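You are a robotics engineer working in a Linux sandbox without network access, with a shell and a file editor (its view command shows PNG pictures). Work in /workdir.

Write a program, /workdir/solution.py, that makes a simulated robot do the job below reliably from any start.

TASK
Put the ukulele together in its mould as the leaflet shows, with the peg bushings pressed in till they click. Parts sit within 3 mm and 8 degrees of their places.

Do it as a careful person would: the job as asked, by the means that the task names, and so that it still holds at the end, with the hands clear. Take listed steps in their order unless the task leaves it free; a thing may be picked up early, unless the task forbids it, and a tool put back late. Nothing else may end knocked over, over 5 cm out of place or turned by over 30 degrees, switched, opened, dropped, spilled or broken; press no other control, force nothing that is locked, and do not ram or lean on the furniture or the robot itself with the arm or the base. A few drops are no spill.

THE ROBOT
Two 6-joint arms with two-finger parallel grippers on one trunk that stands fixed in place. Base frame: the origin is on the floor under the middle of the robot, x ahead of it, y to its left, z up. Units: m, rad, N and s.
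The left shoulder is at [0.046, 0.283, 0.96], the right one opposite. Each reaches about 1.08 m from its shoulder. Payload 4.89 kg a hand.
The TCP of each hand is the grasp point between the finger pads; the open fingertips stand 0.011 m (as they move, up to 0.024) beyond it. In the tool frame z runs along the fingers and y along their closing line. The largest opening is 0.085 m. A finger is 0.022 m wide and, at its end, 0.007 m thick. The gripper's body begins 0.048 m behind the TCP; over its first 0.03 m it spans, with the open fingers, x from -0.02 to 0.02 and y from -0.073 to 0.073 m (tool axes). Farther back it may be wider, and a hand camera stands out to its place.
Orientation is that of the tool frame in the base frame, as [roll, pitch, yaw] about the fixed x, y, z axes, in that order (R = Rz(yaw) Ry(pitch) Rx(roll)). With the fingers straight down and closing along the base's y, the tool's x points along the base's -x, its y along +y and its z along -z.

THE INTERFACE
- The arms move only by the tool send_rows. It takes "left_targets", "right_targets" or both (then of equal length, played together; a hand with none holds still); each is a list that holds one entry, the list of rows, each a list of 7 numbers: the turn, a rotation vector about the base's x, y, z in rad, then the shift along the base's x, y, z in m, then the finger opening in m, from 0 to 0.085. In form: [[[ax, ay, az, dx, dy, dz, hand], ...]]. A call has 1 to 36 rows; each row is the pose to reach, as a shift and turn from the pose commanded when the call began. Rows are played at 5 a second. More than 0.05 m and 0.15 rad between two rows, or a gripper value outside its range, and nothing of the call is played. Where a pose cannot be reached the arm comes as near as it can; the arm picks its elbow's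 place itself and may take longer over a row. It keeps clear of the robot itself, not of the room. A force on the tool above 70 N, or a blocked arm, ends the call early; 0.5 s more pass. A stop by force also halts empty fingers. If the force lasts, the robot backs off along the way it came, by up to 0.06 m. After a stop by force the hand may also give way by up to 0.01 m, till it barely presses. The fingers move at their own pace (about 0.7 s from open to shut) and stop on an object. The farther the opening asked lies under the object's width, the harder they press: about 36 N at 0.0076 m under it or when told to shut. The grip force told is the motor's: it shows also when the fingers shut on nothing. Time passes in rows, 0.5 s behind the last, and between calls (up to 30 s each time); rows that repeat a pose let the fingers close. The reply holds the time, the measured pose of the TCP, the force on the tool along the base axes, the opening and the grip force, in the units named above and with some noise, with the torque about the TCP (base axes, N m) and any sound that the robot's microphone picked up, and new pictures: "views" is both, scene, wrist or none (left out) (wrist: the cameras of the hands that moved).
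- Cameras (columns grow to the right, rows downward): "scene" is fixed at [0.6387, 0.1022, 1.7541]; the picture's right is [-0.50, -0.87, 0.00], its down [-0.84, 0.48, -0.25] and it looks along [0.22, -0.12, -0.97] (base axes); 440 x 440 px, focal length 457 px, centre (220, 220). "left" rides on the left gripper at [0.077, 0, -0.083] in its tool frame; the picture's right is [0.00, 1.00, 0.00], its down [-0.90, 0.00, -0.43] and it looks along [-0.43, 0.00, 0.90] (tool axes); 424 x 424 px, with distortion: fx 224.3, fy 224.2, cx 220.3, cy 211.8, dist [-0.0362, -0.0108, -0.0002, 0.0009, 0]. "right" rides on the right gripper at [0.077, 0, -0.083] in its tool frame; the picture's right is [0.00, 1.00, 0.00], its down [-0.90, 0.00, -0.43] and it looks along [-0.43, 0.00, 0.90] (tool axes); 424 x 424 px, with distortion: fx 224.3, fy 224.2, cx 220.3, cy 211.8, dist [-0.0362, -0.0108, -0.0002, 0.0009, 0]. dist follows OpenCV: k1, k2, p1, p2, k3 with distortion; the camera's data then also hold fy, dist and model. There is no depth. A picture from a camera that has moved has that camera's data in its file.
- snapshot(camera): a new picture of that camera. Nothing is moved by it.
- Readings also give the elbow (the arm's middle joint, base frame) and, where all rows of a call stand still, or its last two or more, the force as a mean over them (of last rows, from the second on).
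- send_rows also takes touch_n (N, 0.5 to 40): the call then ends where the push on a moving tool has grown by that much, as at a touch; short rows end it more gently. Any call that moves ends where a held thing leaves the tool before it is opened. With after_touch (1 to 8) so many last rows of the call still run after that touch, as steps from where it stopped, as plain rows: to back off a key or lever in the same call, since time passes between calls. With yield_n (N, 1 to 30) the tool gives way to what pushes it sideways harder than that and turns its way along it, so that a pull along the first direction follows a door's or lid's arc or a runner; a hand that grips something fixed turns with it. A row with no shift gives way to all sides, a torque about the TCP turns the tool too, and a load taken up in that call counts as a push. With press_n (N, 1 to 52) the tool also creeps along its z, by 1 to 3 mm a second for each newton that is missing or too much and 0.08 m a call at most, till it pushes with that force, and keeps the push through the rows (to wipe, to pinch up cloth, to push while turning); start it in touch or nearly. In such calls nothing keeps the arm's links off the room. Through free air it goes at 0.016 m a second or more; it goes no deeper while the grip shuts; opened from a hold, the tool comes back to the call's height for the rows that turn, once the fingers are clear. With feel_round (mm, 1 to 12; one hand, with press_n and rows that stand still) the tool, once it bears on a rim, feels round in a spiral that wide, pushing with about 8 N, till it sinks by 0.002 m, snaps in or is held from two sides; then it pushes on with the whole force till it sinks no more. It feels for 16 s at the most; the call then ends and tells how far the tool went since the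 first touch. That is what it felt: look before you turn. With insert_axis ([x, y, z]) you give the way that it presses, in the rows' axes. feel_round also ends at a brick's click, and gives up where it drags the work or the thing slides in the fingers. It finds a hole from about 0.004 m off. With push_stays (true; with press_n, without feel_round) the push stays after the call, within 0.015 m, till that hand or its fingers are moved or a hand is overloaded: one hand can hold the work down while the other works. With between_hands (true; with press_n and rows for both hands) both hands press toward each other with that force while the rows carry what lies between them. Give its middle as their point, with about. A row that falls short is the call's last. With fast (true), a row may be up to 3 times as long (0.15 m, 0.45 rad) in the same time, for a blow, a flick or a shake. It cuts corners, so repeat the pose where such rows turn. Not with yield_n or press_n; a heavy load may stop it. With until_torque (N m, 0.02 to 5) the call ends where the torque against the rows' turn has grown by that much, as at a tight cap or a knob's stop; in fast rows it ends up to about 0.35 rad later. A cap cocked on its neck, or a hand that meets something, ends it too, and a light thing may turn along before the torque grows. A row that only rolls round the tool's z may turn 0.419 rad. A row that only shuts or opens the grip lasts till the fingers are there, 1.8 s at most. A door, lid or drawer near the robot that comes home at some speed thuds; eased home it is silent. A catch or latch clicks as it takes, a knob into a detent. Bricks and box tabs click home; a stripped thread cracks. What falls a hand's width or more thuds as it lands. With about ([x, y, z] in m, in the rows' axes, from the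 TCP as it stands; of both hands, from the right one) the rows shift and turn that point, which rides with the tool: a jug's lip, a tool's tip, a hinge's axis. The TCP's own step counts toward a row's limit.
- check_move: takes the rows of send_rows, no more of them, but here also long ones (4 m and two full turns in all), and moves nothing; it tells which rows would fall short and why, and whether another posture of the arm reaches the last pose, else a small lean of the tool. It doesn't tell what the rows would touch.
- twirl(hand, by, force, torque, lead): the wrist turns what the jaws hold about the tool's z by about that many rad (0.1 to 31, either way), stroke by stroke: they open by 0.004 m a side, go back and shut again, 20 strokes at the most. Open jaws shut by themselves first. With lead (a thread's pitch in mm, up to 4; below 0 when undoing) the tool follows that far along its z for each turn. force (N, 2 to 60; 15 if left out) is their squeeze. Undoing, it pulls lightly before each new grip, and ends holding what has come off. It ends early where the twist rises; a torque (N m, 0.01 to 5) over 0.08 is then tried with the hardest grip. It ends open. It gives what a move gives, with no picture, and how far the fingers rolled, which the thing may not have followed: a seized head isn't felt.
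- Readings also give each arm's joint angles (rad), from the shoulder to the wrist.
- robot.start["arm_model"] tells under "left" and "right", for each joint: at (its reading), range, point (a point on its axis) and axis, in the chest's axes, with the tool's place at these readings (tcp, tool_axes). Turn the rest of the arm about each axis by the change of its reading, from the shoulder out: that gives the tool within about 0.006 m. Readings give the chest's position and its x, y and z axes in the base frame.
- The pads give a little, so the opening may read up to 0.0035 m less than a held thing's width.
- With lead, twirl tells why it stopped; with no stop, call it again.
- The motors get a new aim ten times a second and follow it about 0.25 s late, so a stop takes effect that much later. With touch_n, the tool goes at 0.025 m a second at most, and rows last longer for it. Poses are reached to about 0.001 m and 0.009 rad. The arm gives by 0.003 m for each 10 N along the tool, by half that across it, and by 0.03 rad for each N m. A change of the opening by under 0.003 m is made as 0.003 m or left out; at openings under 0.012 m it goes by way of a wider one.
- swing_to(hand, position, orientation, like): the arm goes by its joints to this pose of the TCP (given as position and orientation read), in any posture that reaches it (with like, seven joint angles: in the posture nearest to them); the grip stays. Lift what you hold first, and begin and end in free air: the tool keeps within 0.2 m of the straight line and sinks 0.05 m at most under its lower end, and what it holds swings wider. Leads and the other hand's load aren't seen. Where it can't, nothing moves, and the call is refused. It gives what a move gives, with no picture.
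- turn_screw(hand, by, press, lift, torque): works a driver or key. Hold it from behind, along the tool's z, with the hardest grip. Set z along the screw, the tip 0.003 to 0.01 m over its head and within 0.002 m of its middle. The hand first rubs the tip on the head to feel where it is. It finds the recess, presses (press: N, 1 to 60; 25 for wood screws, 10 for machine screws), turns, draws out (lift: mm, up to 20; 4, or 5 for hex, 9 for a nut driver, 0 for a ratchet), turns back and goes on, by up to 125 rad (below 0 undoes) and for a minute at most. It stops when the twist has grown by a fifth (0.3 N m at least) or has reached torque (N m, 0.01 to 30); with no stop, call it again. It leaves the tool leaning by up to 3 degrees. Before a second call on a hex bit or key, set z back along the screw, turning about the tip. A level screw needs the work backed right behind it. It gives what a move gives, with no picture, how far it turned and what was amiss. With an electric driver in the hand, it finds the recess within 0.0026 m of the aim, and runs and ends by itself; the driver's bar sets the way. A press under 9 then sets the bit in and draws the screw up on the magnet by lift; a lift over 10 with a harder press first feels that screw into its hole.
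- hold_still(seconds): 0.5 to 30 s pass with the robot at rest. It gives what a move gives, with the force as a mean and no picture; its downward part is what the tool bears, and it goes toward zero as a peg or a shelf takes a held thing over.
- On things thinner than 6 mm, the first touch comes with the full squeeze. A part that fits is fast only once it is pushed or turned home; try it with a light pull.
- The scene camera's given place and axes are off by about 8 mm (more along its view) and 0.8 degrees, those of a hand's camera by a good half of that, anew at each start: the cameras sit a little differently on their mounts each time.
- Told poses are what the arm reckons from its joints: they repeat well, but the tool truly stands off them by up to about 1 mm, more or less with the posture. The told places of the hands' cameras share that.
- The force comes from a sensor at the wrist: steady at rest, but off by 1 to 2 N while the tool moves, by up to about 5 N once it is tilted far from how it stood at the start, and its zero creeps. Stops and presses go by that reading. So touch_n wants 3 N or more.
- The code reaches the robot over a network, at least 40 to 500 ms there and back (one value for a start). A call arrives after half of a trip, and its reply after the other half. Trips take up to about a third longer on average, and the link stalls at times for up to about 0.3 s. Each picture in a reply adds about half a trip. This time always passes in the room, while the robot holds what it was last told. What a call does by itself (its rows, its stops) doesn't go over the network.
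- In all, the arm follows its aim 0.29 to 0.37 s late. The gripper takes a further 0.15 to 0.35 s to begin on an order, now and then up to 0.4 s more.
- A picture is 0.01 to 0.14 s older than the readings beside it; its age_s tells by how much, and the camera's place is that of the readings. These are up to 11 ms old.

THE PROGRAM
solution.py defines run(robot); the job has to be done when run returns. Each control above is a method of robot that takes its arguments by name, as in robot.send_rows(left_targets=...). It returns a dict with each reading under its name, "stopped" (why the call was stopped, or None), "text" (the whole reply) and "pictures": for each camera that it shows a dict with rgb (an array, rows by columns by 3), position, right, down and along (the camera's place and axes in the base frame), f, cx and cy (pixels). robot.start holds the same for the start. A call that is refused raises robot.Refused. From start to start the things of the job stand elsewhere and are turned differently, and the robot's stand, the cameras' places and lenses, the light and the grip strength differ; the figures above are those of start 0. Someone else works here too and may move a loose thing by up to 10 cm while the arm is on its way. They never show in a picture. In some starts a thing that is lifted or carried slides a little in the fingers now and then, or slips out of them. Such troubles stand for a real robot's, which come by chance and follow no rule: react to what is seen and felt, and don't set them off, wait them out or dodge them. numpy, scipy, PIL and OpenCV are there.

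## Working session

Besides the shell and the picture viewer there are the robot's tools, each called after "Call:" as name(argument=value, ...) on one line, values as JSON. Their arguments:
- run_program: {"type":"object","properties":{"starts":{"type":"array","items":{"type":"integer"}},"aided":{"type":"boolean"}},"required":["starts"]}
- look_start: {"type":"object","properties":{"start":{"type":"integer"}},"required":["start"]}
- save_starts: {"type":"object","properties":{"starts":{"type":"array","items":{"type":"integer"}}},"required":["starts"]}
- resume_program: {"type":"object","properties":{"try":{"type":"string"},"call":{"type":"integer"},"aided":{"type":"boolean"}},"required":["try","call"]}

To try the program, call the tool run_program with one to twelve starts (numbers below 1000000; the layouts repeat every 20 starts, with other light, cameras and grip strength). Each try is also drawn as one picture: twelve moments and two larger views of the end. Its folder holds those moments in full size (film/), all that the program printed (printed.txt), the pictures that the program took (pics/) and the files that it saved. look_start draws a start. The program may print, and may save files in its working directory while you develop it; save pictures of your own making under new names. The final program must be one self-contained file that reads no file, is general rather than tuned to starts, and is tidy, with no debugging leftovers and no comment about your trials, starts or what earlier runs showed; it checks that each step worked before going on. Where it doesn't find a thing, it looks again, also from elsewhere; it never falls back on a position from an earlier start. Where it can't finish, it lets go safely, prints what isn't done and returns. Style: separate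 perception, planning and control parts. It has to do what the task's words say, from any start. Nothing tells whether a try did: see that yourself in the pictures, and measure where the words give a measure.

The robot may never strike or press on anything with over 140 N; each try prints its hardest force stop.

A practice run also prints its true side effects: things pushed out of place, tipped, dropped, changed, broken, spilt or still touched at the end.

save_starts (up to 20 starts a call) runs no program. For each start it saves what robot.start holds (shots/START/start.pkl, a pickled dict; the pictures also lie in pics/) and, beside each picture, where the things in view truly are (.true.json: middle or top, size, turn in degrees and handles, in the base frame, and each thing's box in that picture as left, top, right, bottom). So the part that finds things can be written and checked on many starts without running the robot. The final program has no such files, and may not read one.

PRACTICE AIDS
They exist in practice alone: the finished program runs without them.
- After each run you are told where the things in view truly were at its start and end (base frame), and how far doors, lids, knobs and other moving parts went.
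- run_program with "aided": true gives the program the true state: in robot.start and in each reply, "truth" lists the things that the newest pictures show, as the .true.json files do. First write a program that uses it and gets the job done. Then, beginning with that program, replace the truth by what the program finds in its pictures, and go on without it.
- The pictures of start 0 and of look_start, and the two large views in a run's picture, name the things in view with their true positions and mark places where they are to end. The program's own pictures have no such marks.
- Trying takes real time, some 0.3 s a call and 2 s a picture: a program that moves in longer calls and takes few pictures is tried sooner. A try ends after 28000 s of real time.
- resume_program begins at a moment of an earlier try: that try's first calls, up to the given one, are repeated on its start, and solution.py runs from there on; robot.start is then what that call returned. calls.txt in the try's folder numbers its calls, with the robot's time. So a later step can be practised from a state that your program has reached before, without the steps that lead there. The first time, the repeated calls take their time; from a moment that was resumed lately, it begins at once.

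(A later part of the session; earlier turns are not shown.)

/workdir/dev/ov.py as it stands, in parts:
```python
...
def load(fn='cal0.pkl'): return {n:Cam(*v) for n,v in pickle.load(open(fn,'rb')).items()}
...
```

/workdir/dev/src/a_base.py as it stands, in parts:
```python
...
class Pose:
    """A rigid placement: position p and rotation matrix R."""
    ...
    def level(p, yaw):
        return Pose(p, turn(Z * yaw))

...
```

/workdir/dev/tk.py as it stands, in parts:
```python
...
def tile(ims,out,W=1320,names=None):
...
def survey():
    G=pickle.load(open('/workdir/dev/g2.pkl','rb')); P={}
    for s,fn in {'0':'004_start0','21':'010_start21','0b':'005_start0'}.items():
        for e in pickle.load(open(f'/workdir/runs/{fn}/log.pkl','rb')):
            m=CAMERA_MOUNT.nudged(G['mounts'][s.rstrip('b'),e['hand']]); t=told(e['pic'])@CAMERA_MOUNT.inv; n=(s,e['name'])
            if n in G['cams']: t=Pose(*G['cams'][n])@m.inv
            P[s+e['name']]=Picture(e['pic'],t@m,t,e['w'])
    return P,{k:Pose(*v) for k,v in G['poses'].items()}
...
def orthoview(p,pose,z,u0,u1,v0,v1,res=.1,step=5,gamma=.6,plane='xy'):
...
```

View /workdir/start0/pics/000_scene.png

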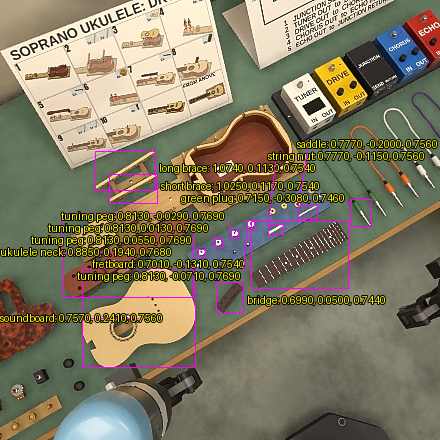

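```bash
cd /workdir; cat shots/0/pics/*scene*true.json | head -c 5000; ls shots/0/pics runs v | head -100
```

```text
{"time_s": 0.0, "things": [{"name": "short brace", "centre": [1.025, 0.117, 0.754], "size": [0.007, 0.122, 0.012], "yaw": 1.0, "tilt": 0, "foot_top_z": [0.748, 0.759], "box": [109, 174, 157, 203]}, {"name": "long brace", "centre": [1.074, 0.113, 0.754], "size": [0.007, 0.158, 0.012], "yaw": 5.0, "tilt": 0, "foot_top_z": [0.748, 0.76], "box": [95, 151, 155, 190]}, {"name": "soundboard", "centre": [0.757, 0.241, 0.756], "size": [0.24, 0.164, 0.007], "yaw": -90.0, "tilt": 0, "foot_top_z": [0.752, 0.759], "box": [82, 268, 195, 367]}, {"name": "ukulele neck", "centre": [0.885, 0.194, 0.768], "size": [0.301, 0.057, 0.056], "yaw": -90.0, "tilt": 0, "foot_top_z": [0.74, 0.796], "box": [63, 213, 193, 297]}, {"name": "fretboard", "centre": [0.701, -0.131, 0.754], "size": [0.229, 0.047, 0.005], "yaw": -90.0, "tilt": 0, "foot_top_z": [0.752, 0.757], "box": [251, 221, 348, 288]}, {"name": "bridge", "centre": [0.699, 0.05, 0.744], "size": [0.024, 0.07, 0.008], "yaw": 20.0, "tilt": 0, "foot_top_z": [0.74, 0.749], "box": [216, 282, 243, 313]}, {"name": "tuning peg", "centre": [0.813, 0.055, 0.769], "size": [0.016, 0.013, 0.051], "yaw": -90.0, "tilt": 0, "foot_top_z": [0.744, 0.795], "box": [198, 249, 205, 256]}, {"name": "tuning peg", "centre": [0.813, 0.013, 0.769], "size": [0.016, 0.013, 0.051], "yaw": -90.0, "tilt": 0, "foot_top_z": [0.744, 0.795], "box": [215, 239, 222, 247]}, {"name": "tuning peg", "centre": [0.813, -0.029, 0.769], "size": [0.016, 0.013, 0.051], "yaw": -90.0, "tilt": 0, "foot_top_z": [0.744, 0.795], "box": [231, 230, 238, 238]}, {"name": "tuning peg", "centre": [0.813, -0.071, 0.769], "size": [0.016, 0.013, 0.051], "yaw": -90.0, "tilt": 0, "foot_top_z":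 [0.744, 0.795], "box": [247, 220, 254, 229]}, {"name": "string nut", "centre": [0.777, -0.115, 0.756], "size": [0.005, 0.036, 0.009], "yaw": 0.0, "tilt": 1, "foot_top_z": [0.751, 0.76], "box": [268, 224, 283, 234]}, {"name": "saddle", "centre": [0.777, -0.2, 0.756], "size": [0.003, 0.05, 0.011], "yaw": 0.0, "tilt": 0, "foot_top_z": [0.751, 0.762], "box": [298, 205, 317, 218]}, {"name": "peg bushing", "centre": [0.813, -0.159, 0.759], "size": [0.013, 0.012, 0.01], "yaw": -90.0, "tilt": 0, "foot_top_z": [0.754, 0.763]}, {"name": "peg bushing", "centre": [0.801, -0.188, 0.759], "size": [0.013, 0.012, 0.01], "yaw": -88.0, "tilt": 0, "foot_top_z": [0.754, 0.763]}, {"name": "peg bushing", "centre": [0.813, -0.231, 0.759], "size": [0.013, 0.012, 0.01], "yaw": -90.0, "tilt": 0, "foot_top_z": [0.754, 0.763]}, {"name": "green plug", "centre": [0.715, -0.308, 0.746], "size": [0.013, 0.013, 0.073], "yaw": 90.0, "tilt": 90, "foot_top_z": [0.74, 0.753], "box": [351, 199, 371, 226]}]}runs:
002_start12
003_start0
004_start0
005_start0
006_start1
007_start1
008_start0
008_start21
008_start42
009_start21
010_start21

shots/0/pics:
000_left.json
000_left.png
000_left.true.json
000_right.json
000_right.png
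000_right.true.json
000_scene.json
000_scene.png
000_scene.true.json

v:
a.png
b.png
c.png
m0.png
m12.png
m16.png
m4.png
m8.png
s0.png
s0l.png
```

```bash
cd /workdir/dev; cat > z3.py <<'E'
from tk import *
P,Q=survey()
print(list(P))
ims=[Image.fromarray(P[n].rgb.astype(np.uint8)) for n in ('21nestA','21headA','21blockA','21bodyB','21pegsA','21bushA')]
tile(ims,'a',W=1272)
ims=[Image.open(f'/workdir/shots/{k}/pics/000_scene.png') for k in (1,5,9,14,17,19)]
tile(ims,'b',W=1320)
E
python z3.py
```

```text
['0sb0', '0head0', '0heel0', '0neckside', '0pegs0', '0bridge0', '0nest0', '0block0', '0heel1', '0nest1', '0rest2', '0block2', '0braces2', '0heel2', '0head2', '0sb2', '0heel3', '0block3', '0nest3', '0fret0', '0bush0', '0body0', '0body1', '0body2', '0body2b', '0body2c', '0bush2', '0fret2', '0body3', '0bush3', '21nestA', '21nestB', '21nestC', '21headA', '21headB', '21neckA', '21heelA', '21sbA', '21sbB', '21sbC', '21blockA', '21blockB', '21pegsA', '21bushA', '21bridgeA', '21t_nest', '21t_neck', '21t_block', '21t_sb', '21bodyA', '21bodyB', '21bodyC', '21bodyD', '21bodyE', '21fretA', '21fretB', '21pinsA', '21barsA', '21t_tail', '21t_fret', '0bw0.06', '0bw0.03', '0bw0.012', '0bw0.008', '0bw0.005', '0bw0', '0bw0.016', '0bpeg_own', '0bpin_own', '0bpin_side', '0bnut_own', '0bnut_side', '0bsaddle_own', '0bsaddle_side']
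```

View /workdir/v/a.png

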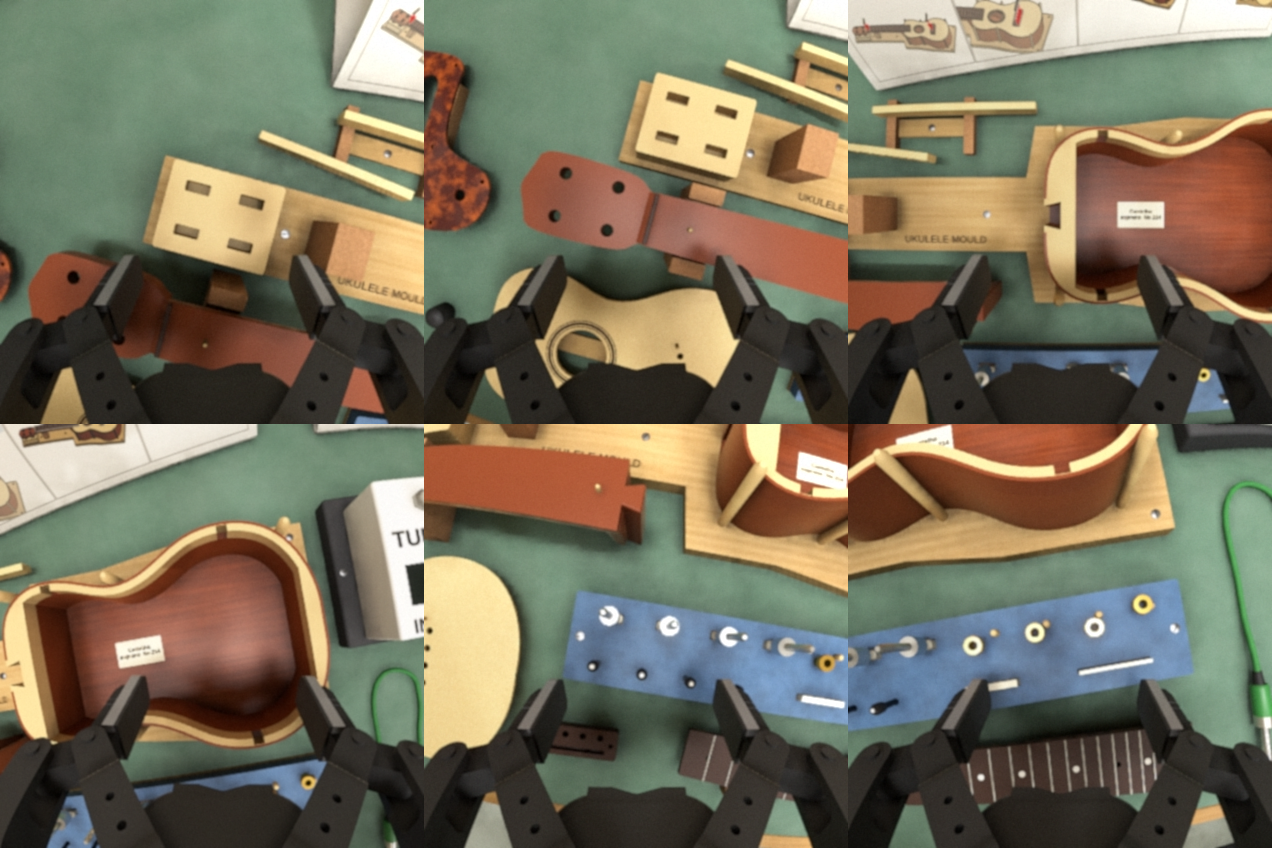

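View /workdir/v/b.png

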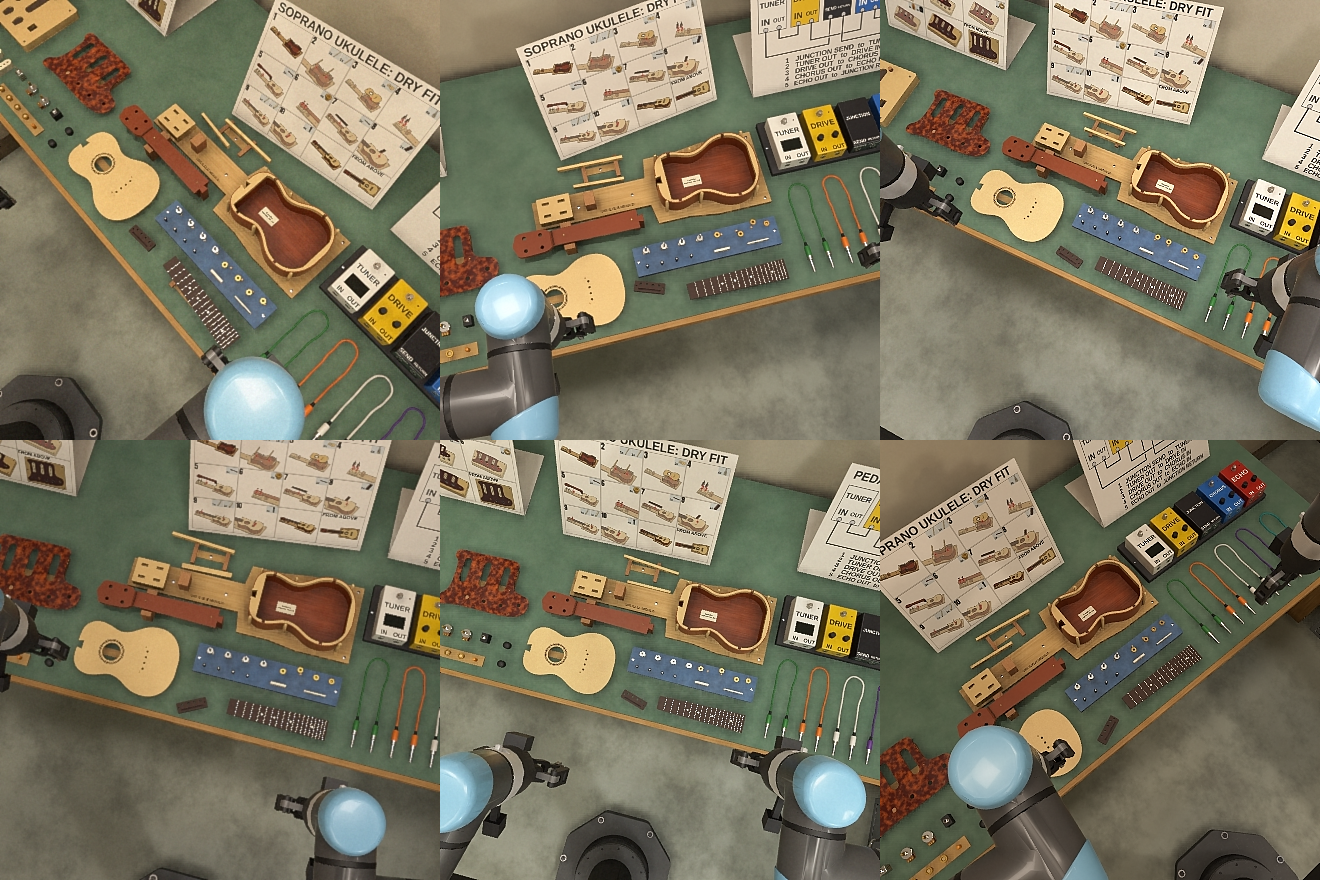

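```bash
cd /workdir/dev; cat e3.py e4.py e5.py; head -c 3500 ../runs/006_start1/printed.txt; echo; head -c 3000 ../runs/007_start1/printed.txt; tail -3 ../runs/010_start21/calls.txt; ls -la --time-style=full-iso ../runs/010_start21 | head -20
```

```text
def tipz(w): return np.sqrt(.0575**2-(.037-(.085-w)/2)**2)-.033
def run(robot):
    x=X(robot); x.ch={h:Chain(robot.start,h) for h in ('left','right')}
    h='left'
    def P(tag,p=None,R=None):
        s=x.st; pp,RR=x.pose(h)
        print(tag,'t',s['t'],'p',np.round(pp*1e3,1) if p is None else np.round((pp-p)*1e3,2),'' if R is None else np.round(Rot.from_matrix(RR@R.T).as_rotvec()*1e3,1),'F',s[h+'_force'],'T',s[h+'_torque'],'w',s[h+'_gripper_width'],s[h+'_gripper_force'],'|',[l for l in x.last['text'].split('\n') if not l.startswith(('t:','left','right','chest'))])
    R=tool(-20,25,180); p=np.array([.80,.0,.86])
    x.fly(h,p,R); P('fly',p,R)
    for k in range(3): x.go(h,p,R,hold=0); P('fix',p,R)
    for d in ([.0003,0,0],[0,.0003,0],[0,0,-.0003],[-.0005,0,0],[0,-.002,0],[0,0,-.01],[0,0,.01]):
        p0=x.pose(h)[0]; x.go(h,p0+d,hold=0); P('step %s'%d,p0)
    for w in (.06,.03,.012,.008,.005,0,.016):
        x.go(h,w=w); P('w%g'%w); x.snap(h,'w%g'%w)
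    R2=tool(0,0,0)
    def show(name):
        x.fly(h,[.72,.0,.92],tool(-30,0,0)); 
        x.snap(h,name+'_own')
        tp=x.pose(h)[0]-[0,0,.034]
        x.view('right',tp,.125,60,55,0,name+'_side',zmin=.8)
        x.fly('right',[.6,-.3,1.0],tool(0,0))
    for name,c,az,wd,z in [('peg',(.813,.055),0,.005,.783),('pin',(.777,.06),0,.008,.767),('nut',(.777,-.115),-90,.005,.7565),('saddle',(.777,-.2),-90,.003,.757)]:
        R=tool(az,0 if name!='saddle' else 15,0); p=np.array([*c,z])-R[:,2]*.0243+[0,0,0 if name!='saddle' else .002]
        x.fly(h,p+[0,0,.04],R,w=.018); x.go(h,p+[0,0,.04],R); x.go(h,p,R,touch_n=5); P(name+' down',p,R)
        x.go(h,w=0,hold=2); P('grip',p,R); x.go(h,p+[0,0,.06],R); P('lift')
        show(name)
        x.fly(h,p+[0,0,.04],R); x.go(h,p+[0,0,.04],R); x.go(h,p+[0,0,.025],R); x.go(h,p-[0,0,.001],R,touch_n=4); P('back',p,R)
        x.go(h,w=.018,hold=2); x.go(h,p+[0,0,.06],R)
    R=tool(-20,25,180); p=np.array([.70,.11,.80]); x.fly(h,p,R,w=0); x.go(h,p-[0,0,.025],R); P('over')
    for tn,st in ((3,.02),(3,.002),(3,.0005)):
        p0=x.pose(h)[0]; x.go(h,p0-[0,0,.015 if st>.01 else .005],R,step=st,touch_n=tn); P('touch')
        x.upd(robot.hold_still(seconds=.5)); P('hold')
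        x.go(h,x.pose(h)[0]+[0,0,.003],R); P('up')
    x.go(h,p,R)
    x.save()
def run(robot):
    x=X(robot); x.ch={h:Chain(robot.start,h) for h in ('left','right')}
    h='left'
    R=tool(-30,25,180); p=np.array([.93,.15,.88])
    x.fly(h,[.8,.15,.95],tool(-30,20,0)); x.fly(h,p,R,w=.01); 
    p0,R0=x.pose(h)
    def P(tag):
        s=x.st; pp,RR=x.pose(h)
        print(tag,s['t'],np.round((pp-p0)*1e3,1),np.round(Rot.from_matrix(RR@R0.T).as_rotvec()*1e3,0),s[h+'_force'],s[h+'_joint angles'])
    def step(d,n=1,rv=(0,0,0)): x.upd(robot.send_rows(left_targets=[[[*rv,*d,.01]]*n]))
    P('at')
    for k in range(2): step((0,0,0),3); P('hold')
    for ax in range(3):
        for sg in (1,1,1,1,1,-1,-1,-1,-1,-1):
            d=[0,0,0]; d[ax]=sg*.0004; step(d); P('%d%+d'%(ax,sg))
    for k in range(3): step((0,0,0),1,(0,0,.004)); P('rz')
    for k in range(3): step((0,0,0),1,(0,.004,0)); P('ry')
    for d in ([0,0,.01],[0,0,-.01],[.01,0,0],[-.01,0,0],[0,.01,0],[0,-.01,0]):
        step(d); P(str(d)); step((0,0,0),5); P(' hold')
def run(robot):
    x=X(robot); x.ch={h:Chain(robot.start,h) for h in ('left','right')}
    h='left'; rng=np.random.default_rng(0); D=[]
    R=tool(-30,25,180); p=np.array([.93,.15,.88])
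    x.fly(h,[.8,.15,.95],tool(-30,20,0)); x.fly(h,p,R,w=.01); 
    cp=np.zeros(3); cR=np.eye(3)
    def goto(tp,tR,n=1):
        nonlocal cp,cR
        rv=Rot.from_matrix(tR@cR.T).as_rotvec(); d=tp-cp
        x.upd(robot.send_rows(left_targets=[[[*map(float,rv),*map(float,d),.01]]*n])); cp,cR=tp,tR
        D.append((cp,cR,*x.pose(h),x.st[h+'_joint angles'],x.st[h+'_force']))
    I=np.eye(3)
    for k in range(40): goto(rng.normal(size=3)*.0004,I)
    for k in range(40): goto(rng.normal(size=3)*.004,I)
    for k in range(40): goto(np.zeros(3),Rot.from_rotvec(rng.normal(size=3)*.004).as_matrix())
    for k in range(40): goto(np.zeros(3),Rot.from_rotvec(rng.normal(size=3)*.025).as_matrix())
    for k in range(30):
        t=rng.normal(size=3)*.0005*[1,1,0]; goto(t+[0,0,.005],I); goto(t,I)
    pickle.dump(D,open('D.pkl','wb'))
at 10.3 [0. 0. 0.] [0. 0. 0.] [-0.3, -0.5, 1.1] [0.108, 0.948, 0.0, 1.009, 2.36, 1.403, 2.761]
hold 11.6 [0.  0.1 0. ] [0. 0. 0.] [-0.4, -0.6, 1.3] [0.108, 0.948, 0.0, 1.009, 2.36, 1.405, 2.759]
hold 12.9 [0.  0.1 0. ] [0. 0. 0.] [-0.4, -0.7, 1.2] [0.108, 0.948, 0.0, 1.009, 2.36, 1.405, 2.759]
0+1 13.8 [0.  0.1 0. ] [0. 0. 0.] [-0.4, -0.4, 0.9] [0.108, 0.948, 0.0, 1.009, 2.36, 1.405, 2.759]
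0+1 14.7 [ 0.9  0.3 -0.1] [0. 0. 0.] [-0.8, -1.3, 1.0] [0.108, 0.951, 0.0, 1.004, 2.356, 1.403, 2.759]
0+1 15.6 [0.9 0.2 0.1] [0. 0. 0.] [-0.7, -1.0, 0.6] [0.108, 0.951, 0.0, 1.004, 2.358, 1.405, 2.759]
0+1 16.5 [2.3 0.  0. ] [0. 0. 0.] [-0.6, -0.1, 0.1] [0.108, 0.953, 0.0, 0.997, 2.354, 1.403, 2.759]
0+1 17.4 [ 2.1 -0.1  0.2] [0. 0. 0.] [-0.8, -0.2, 0.0] [0.108, 0.953, 0.0, 0.998, 2.354, 1.403, 2.759]
0-1 18.2 [ 2.2 -0.1  0.1] [0. 0. 0.] [-0.6, -0.4, 0.2] [0.108, 0.953, 0.0, 0.998, 2.354, 1.403, 2.759]
0-1 19.1 [ 2.2 -0.1  0.1] [0. 0. 0.] [-0.9, -0.4, 0.4] [0.108, 0.953, 0.0, 0.998, 2.354, 1.403, 2.759]
0-1 20.0 [1.  0.7 0.1] [0. 0. 0.] [-1.0, -0.2, 0.7] [0.108, 0.951, 0.0, 1.002, 2.356, 1.403, 2.759]
0-1 20.9 [ 0.6 -0.3  0.2] [0. 0. 0.] [-1.2, -0.2, 0.4] [0.108, 0.949, 0.0, 1.005, 2.358, 1.405, 2.759]
0-1 21.8 [ 0.6 -0.3  0.2] [0. 0. 0.] [-0.8, -0.4, 0.6] [0.108, 0.949, 0.0, 1.005, 2.358, 1.405, 2.759]
1+1 22.7 [-0.2  0.6  0. ] [0. 0. 0.] [-0.7, -0.1, 0.8] [0.108, 0.948, 0.0, 1.009, 2.36, 1.403, 2.759]
1+1 23.6 [-0.2  0.6  0. ] [0. 0. 0.] [-0.7, -0.3, 1.1] [0.108, 0.948, 0.0, 1.009, 2.36, 1.403, 2.759]
1+1 24.5 [ 0.2  1.3 -0.1] [0. 0. 0.] [-0.8, -0.4, 0.8] [0.106, 0.948, 0.0, 1.007, 2.358, 1.403, 2.759]
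1+1 25.4 [0.2 1.2 0. ] [0. 0. 0.] [-0.5, -0.5, 0.8] [0.106, 0.948, 0.0, 1.007, 2.358, 1.403, 2.759]
1+1 26.3 [-0.4  2.1  0.3] [0. 0. 0.] [-0.7, -0.2, 1.0] [0.106, 0.946, 0.0, 1.012, 2.361, 1.403, 2.758]
1-1 27.2 [-0.5  2.1  0.3] [0. 0. 0.] [-1.0, -0.2, 0.9] [0.106, 0.946, 0.0, 1.012, 2.361, 1.403, 2.758]
1-1 28.1 [ 0.4  1.1 -0.1] [0. 0. 0.] [-0.3, -0.6, 0.4] [0.106, 0.948, 0.0, 1.007, 2.358, 1.403, 2.759]
1-1 28.9 [ 0.4  1.1 -0.1] [0. 0. 0.] [-0.5, -0.5, 0.2] [0.106, 0.948, 0.0, 1.007, 2.36, 1.403, 2.759]
1-1 29.8 [-0.2  0.6  0. ] [0. 0. 0.] [-0.3, -0.8, 0.4] [0.108, 0.948, 0.0, 1.011, 2.36, 1.403, 2.759]
1-1 30.8 [0.  0.5 0. ] [0. 0. 0.] [-0.4, -0.8, 0.4] [0.108, 0.948, 0.0, 1.009, 2.36, 1.403, 2.759]
2+1 31.7 [0.2 0.2 0.1] [0. 0. 0.] [0.1, -0.6, -0.2] [0.108, 0.949, 0.0, 1.007, 2.358, 1.405, 2.759]
2+1 32.6 [0.3 0.3 1.1] [0. 0. 0.] [-0.1, -0.2, -0.2] [0.108, 0.948, 0.0, 1.005, 2.356, 1.405, 2.759]
2+1 33.5 [0.3 0.3 1.1] [0. 0. 0.] [-0.1, -0.1, 0.1] [0.108, 0.948, 0.0, 1.005, 2.356, 1.405, 2.759]
2+1 34.4 [0.3 0.3 1.1] [0. 0. 0.] [0.2, -0.1, 0.1] [0.108, 0.948, 0.0, 1.005, 2.356, 1.405, 2.759]
2+1 35.3 [0.3 0.  2.1] [0. 0. 0.] [0.2, 0.0, -0.5] [0.108, 0.946, 0.0, 1.005, 2.354, 1.405, 2.759]
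2-1 36.2 [0.4 0.  2.1] [0. 0. 0.] [0.1, 0.3, -0.5] [0.108, 0.946, 0.0, 1.005, 2.354, 1.405, 2.759]
2-1 37.1 [0.4 0.  1. ] [0. 0. 0.] [0.4, -0.5, -0.2] [0.108, 0.948, 0.0, 1.005, 2.356, 1.405, 2.759]
2-1 38.0 [0.3 0.  1. ] [0. 0. 0.] [0.3, -0.3, -0.1] [0.108, 0.948, 0.0, 1.005, 2.356, 1.405, 2.759]
2-1 38.9 [0.2 0.  0.1] [0. 0. 0.] [-0.2, -0.2, -0.3] [0.108, 0.949, 0.0, 1.007, 2.358, 1.405, 2.759]
2-1 39.8 [0.2 0.  0.4] [0. 0. 0.] [-0.1, 0.1, -0.2] [0.108, 0.948, 0.0, 1.007, 2.358, 1.405, 2.759]
rz 40.7 [0.2 0.  0.4] [0. 0. 0.] [0.1, 0.0, -0.2] [0.108, 0.948, 0.0, 1.007, 2.358, 1.405, 2.759]
rz 41.6 [0.2 0.1 0.1] [-6.  6.  8.] [-0.1, -0.2, -0.6] [0.108, 0.949, 0.
139 363.1 s send_rows
140 364.5 s send_rows
141 366.0 s send_rows
total 17672
drwxr-xr-x  4 agent agent     4096 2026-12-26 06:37:39.808474495 +0000 .
drwxr-xr-x 13 agent agent     4096 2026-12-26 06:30:32.384493691 +0000 ..
-rw-r--r--  1 agent agent     2932 1970-01-01 00:00:00.000000000 +0000 calls.txt
drwxr-xr-x  2 agent agent     4096 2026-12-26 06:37:39.796474496 +0000 film
-rw-r--r--  1 agent agent  1296858 1970-01-01 00:00:00.000000000 +0000 film.png
-rw-r--r--  1 agent agent 16739893 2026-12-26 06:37:03.224476138 +0000 log.pkl
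drwxr-xr-x  2 agent agent     4096 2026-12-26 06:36:41.214061743 +0000 pics
-rw-r--r--  1 agent agent     1024 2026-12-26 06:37:03.196476140 +0000 printed.txt
-rw-r--r--  1 agent agent    30322 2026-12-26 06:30:32.393014417 +0000 solution.py
```

```bash
cd /workdir/dev; cat > z3.py <<'E'
from tk import *
P,Q=survey()
O=Pose.level((1.05,.11,.74),-np.pi/2)
ims=[orthoview(P[n],O,8,-70,70,-50,50,res=.212,step=10) for n in ('21blockA','0braces2')]
O=Pose.level((.795,-.085,.74),-np.pi/2)
ims+=[orthoview(P[n],O,z,20,180,-40,40,res=.243,step=10) for n,z in (('21bushA',14),('21barsA',14),('21bushA',24),('21barsA',24))]
tile(ims,'a')
E
python z3.py; cd ..; python - <<'E'
import json,glob
for k in range(20):
    d={}
    for f in sorted(glob.glob(f'shots/{k}/pics/*true.json')):
        for t in json.load(open(f))['things']:
            if 'brace' in t['name']: d[t['name']]=(t['centre'],t['yaw'],t['tilt'])
    print(k,d)
E
```

```text
0 {'short brace': ([1.025, 0.117, 0.754], 1.0, 0), 'long brace': ([1.074, 0.113, 0.754], 5.0, 0)}
1 {'short brace': ([1.021, 0.163, 0.753], -9.0, 7), 'long brace': ([1.06, 0.087, 0.754], 0.0, 0)}
2 {'short brace': ([1.008, 0.144, 0.746], -3.0, 0), 'long brace': ([1.072, 0.089, 0.754], 8.0, 0)}
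3 {'short brace': ([1.012, 0.141, 0.746], 1.0, 0), 'long brace': ([1.062, 0.135, 0.754], 4.0, 0)}
4 {'short brace': ([1.009, 0.115, 0.746], -3.0, 0), 'long brace': ([1.065, 0.115, 0.754], 0.0, 0)}
5 {'short brace': ([1.012, 0.125, 0.746], -3.0, 0), 'long brace': ([1.062, 0.136, 0.754], -1.0, 0)}
6 {'short brace': ([1.007, 0.163, 0.746], -7.0, 0), 'long brace': ([1.068, 0.146, 0.754], 1.0, 0)}
7 {'short brace': ([1.011, 0.162, 0.746], 5.0, 0), 'long brace': ([1.074, 0.122, 0.751], -9.0, 4)}
8 {'short brace': ([1.019, 0.175, 0.746], -16.0, 0), 'long brace': ([1.071, 0.112, 0.754], 9.0, 0)}
9 {'short brace': ([1.029, 0.115, 0.754], 0.0, 0), 'long brace': ([1.074, 0.12, 0.754], 1.0, 0)}
10 {'short brace': ([1.006, 0.14, 0.746], 5.0, 0), 'long brace': ([1.059, 0.092, 0.754], 2.0, 0)}
11 {'short brace': ([1.023, 0.144, 0.753], -6.0, 7), 'long brace': ([1.08, 0.134, 0.746], -1.0, 0)}
12 {'short brace': ([1.022, 0.141, 0.753], -6.0, 7), 'long brace': ([1.08, 0.168, 0.746], 16.0, 0)}
13 {'short brace': ([1.018, 0.142, 0.753], -8.0, 7), 'long brace': ([1.059, 0.129, 0.754], -6.0, 0)}
14 {'short brace': ([1.009, 0.115, 0.743], 2.0, 90), 'long brace': ([1.072, 0.14, 0.754], -4.0, 0)}
15 {'short brace': ([1.006, 0.116, 0.746], 0.0, 0), 'long brace': ([1.063, 0.099, 0.754], 2.0, 0)}
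16 {'short brace': ([1.026, 0.117, 0.754], 3.0, 0), 'long brace': ([1.064, 0.103, 0.754], -9.0, 0)}
17 {'short brace': ([1.001, 0.086, 0.746], 0.0, 0), 'long brace': ([1.061, 0.094, 0.754], -5.0, 0)}
18 {'short brace': ([1.027, 0.117, 0.754], -3.0, 0), 'long brace': ([1.069, 0.109, 0.754], 4.0, 0)}
19 {'short brace': ([1.022, 0.173, 0.752], -7.0, 6), 'long brace': ([1.073, 0.103, 0.752], -9.0, 5)}
```

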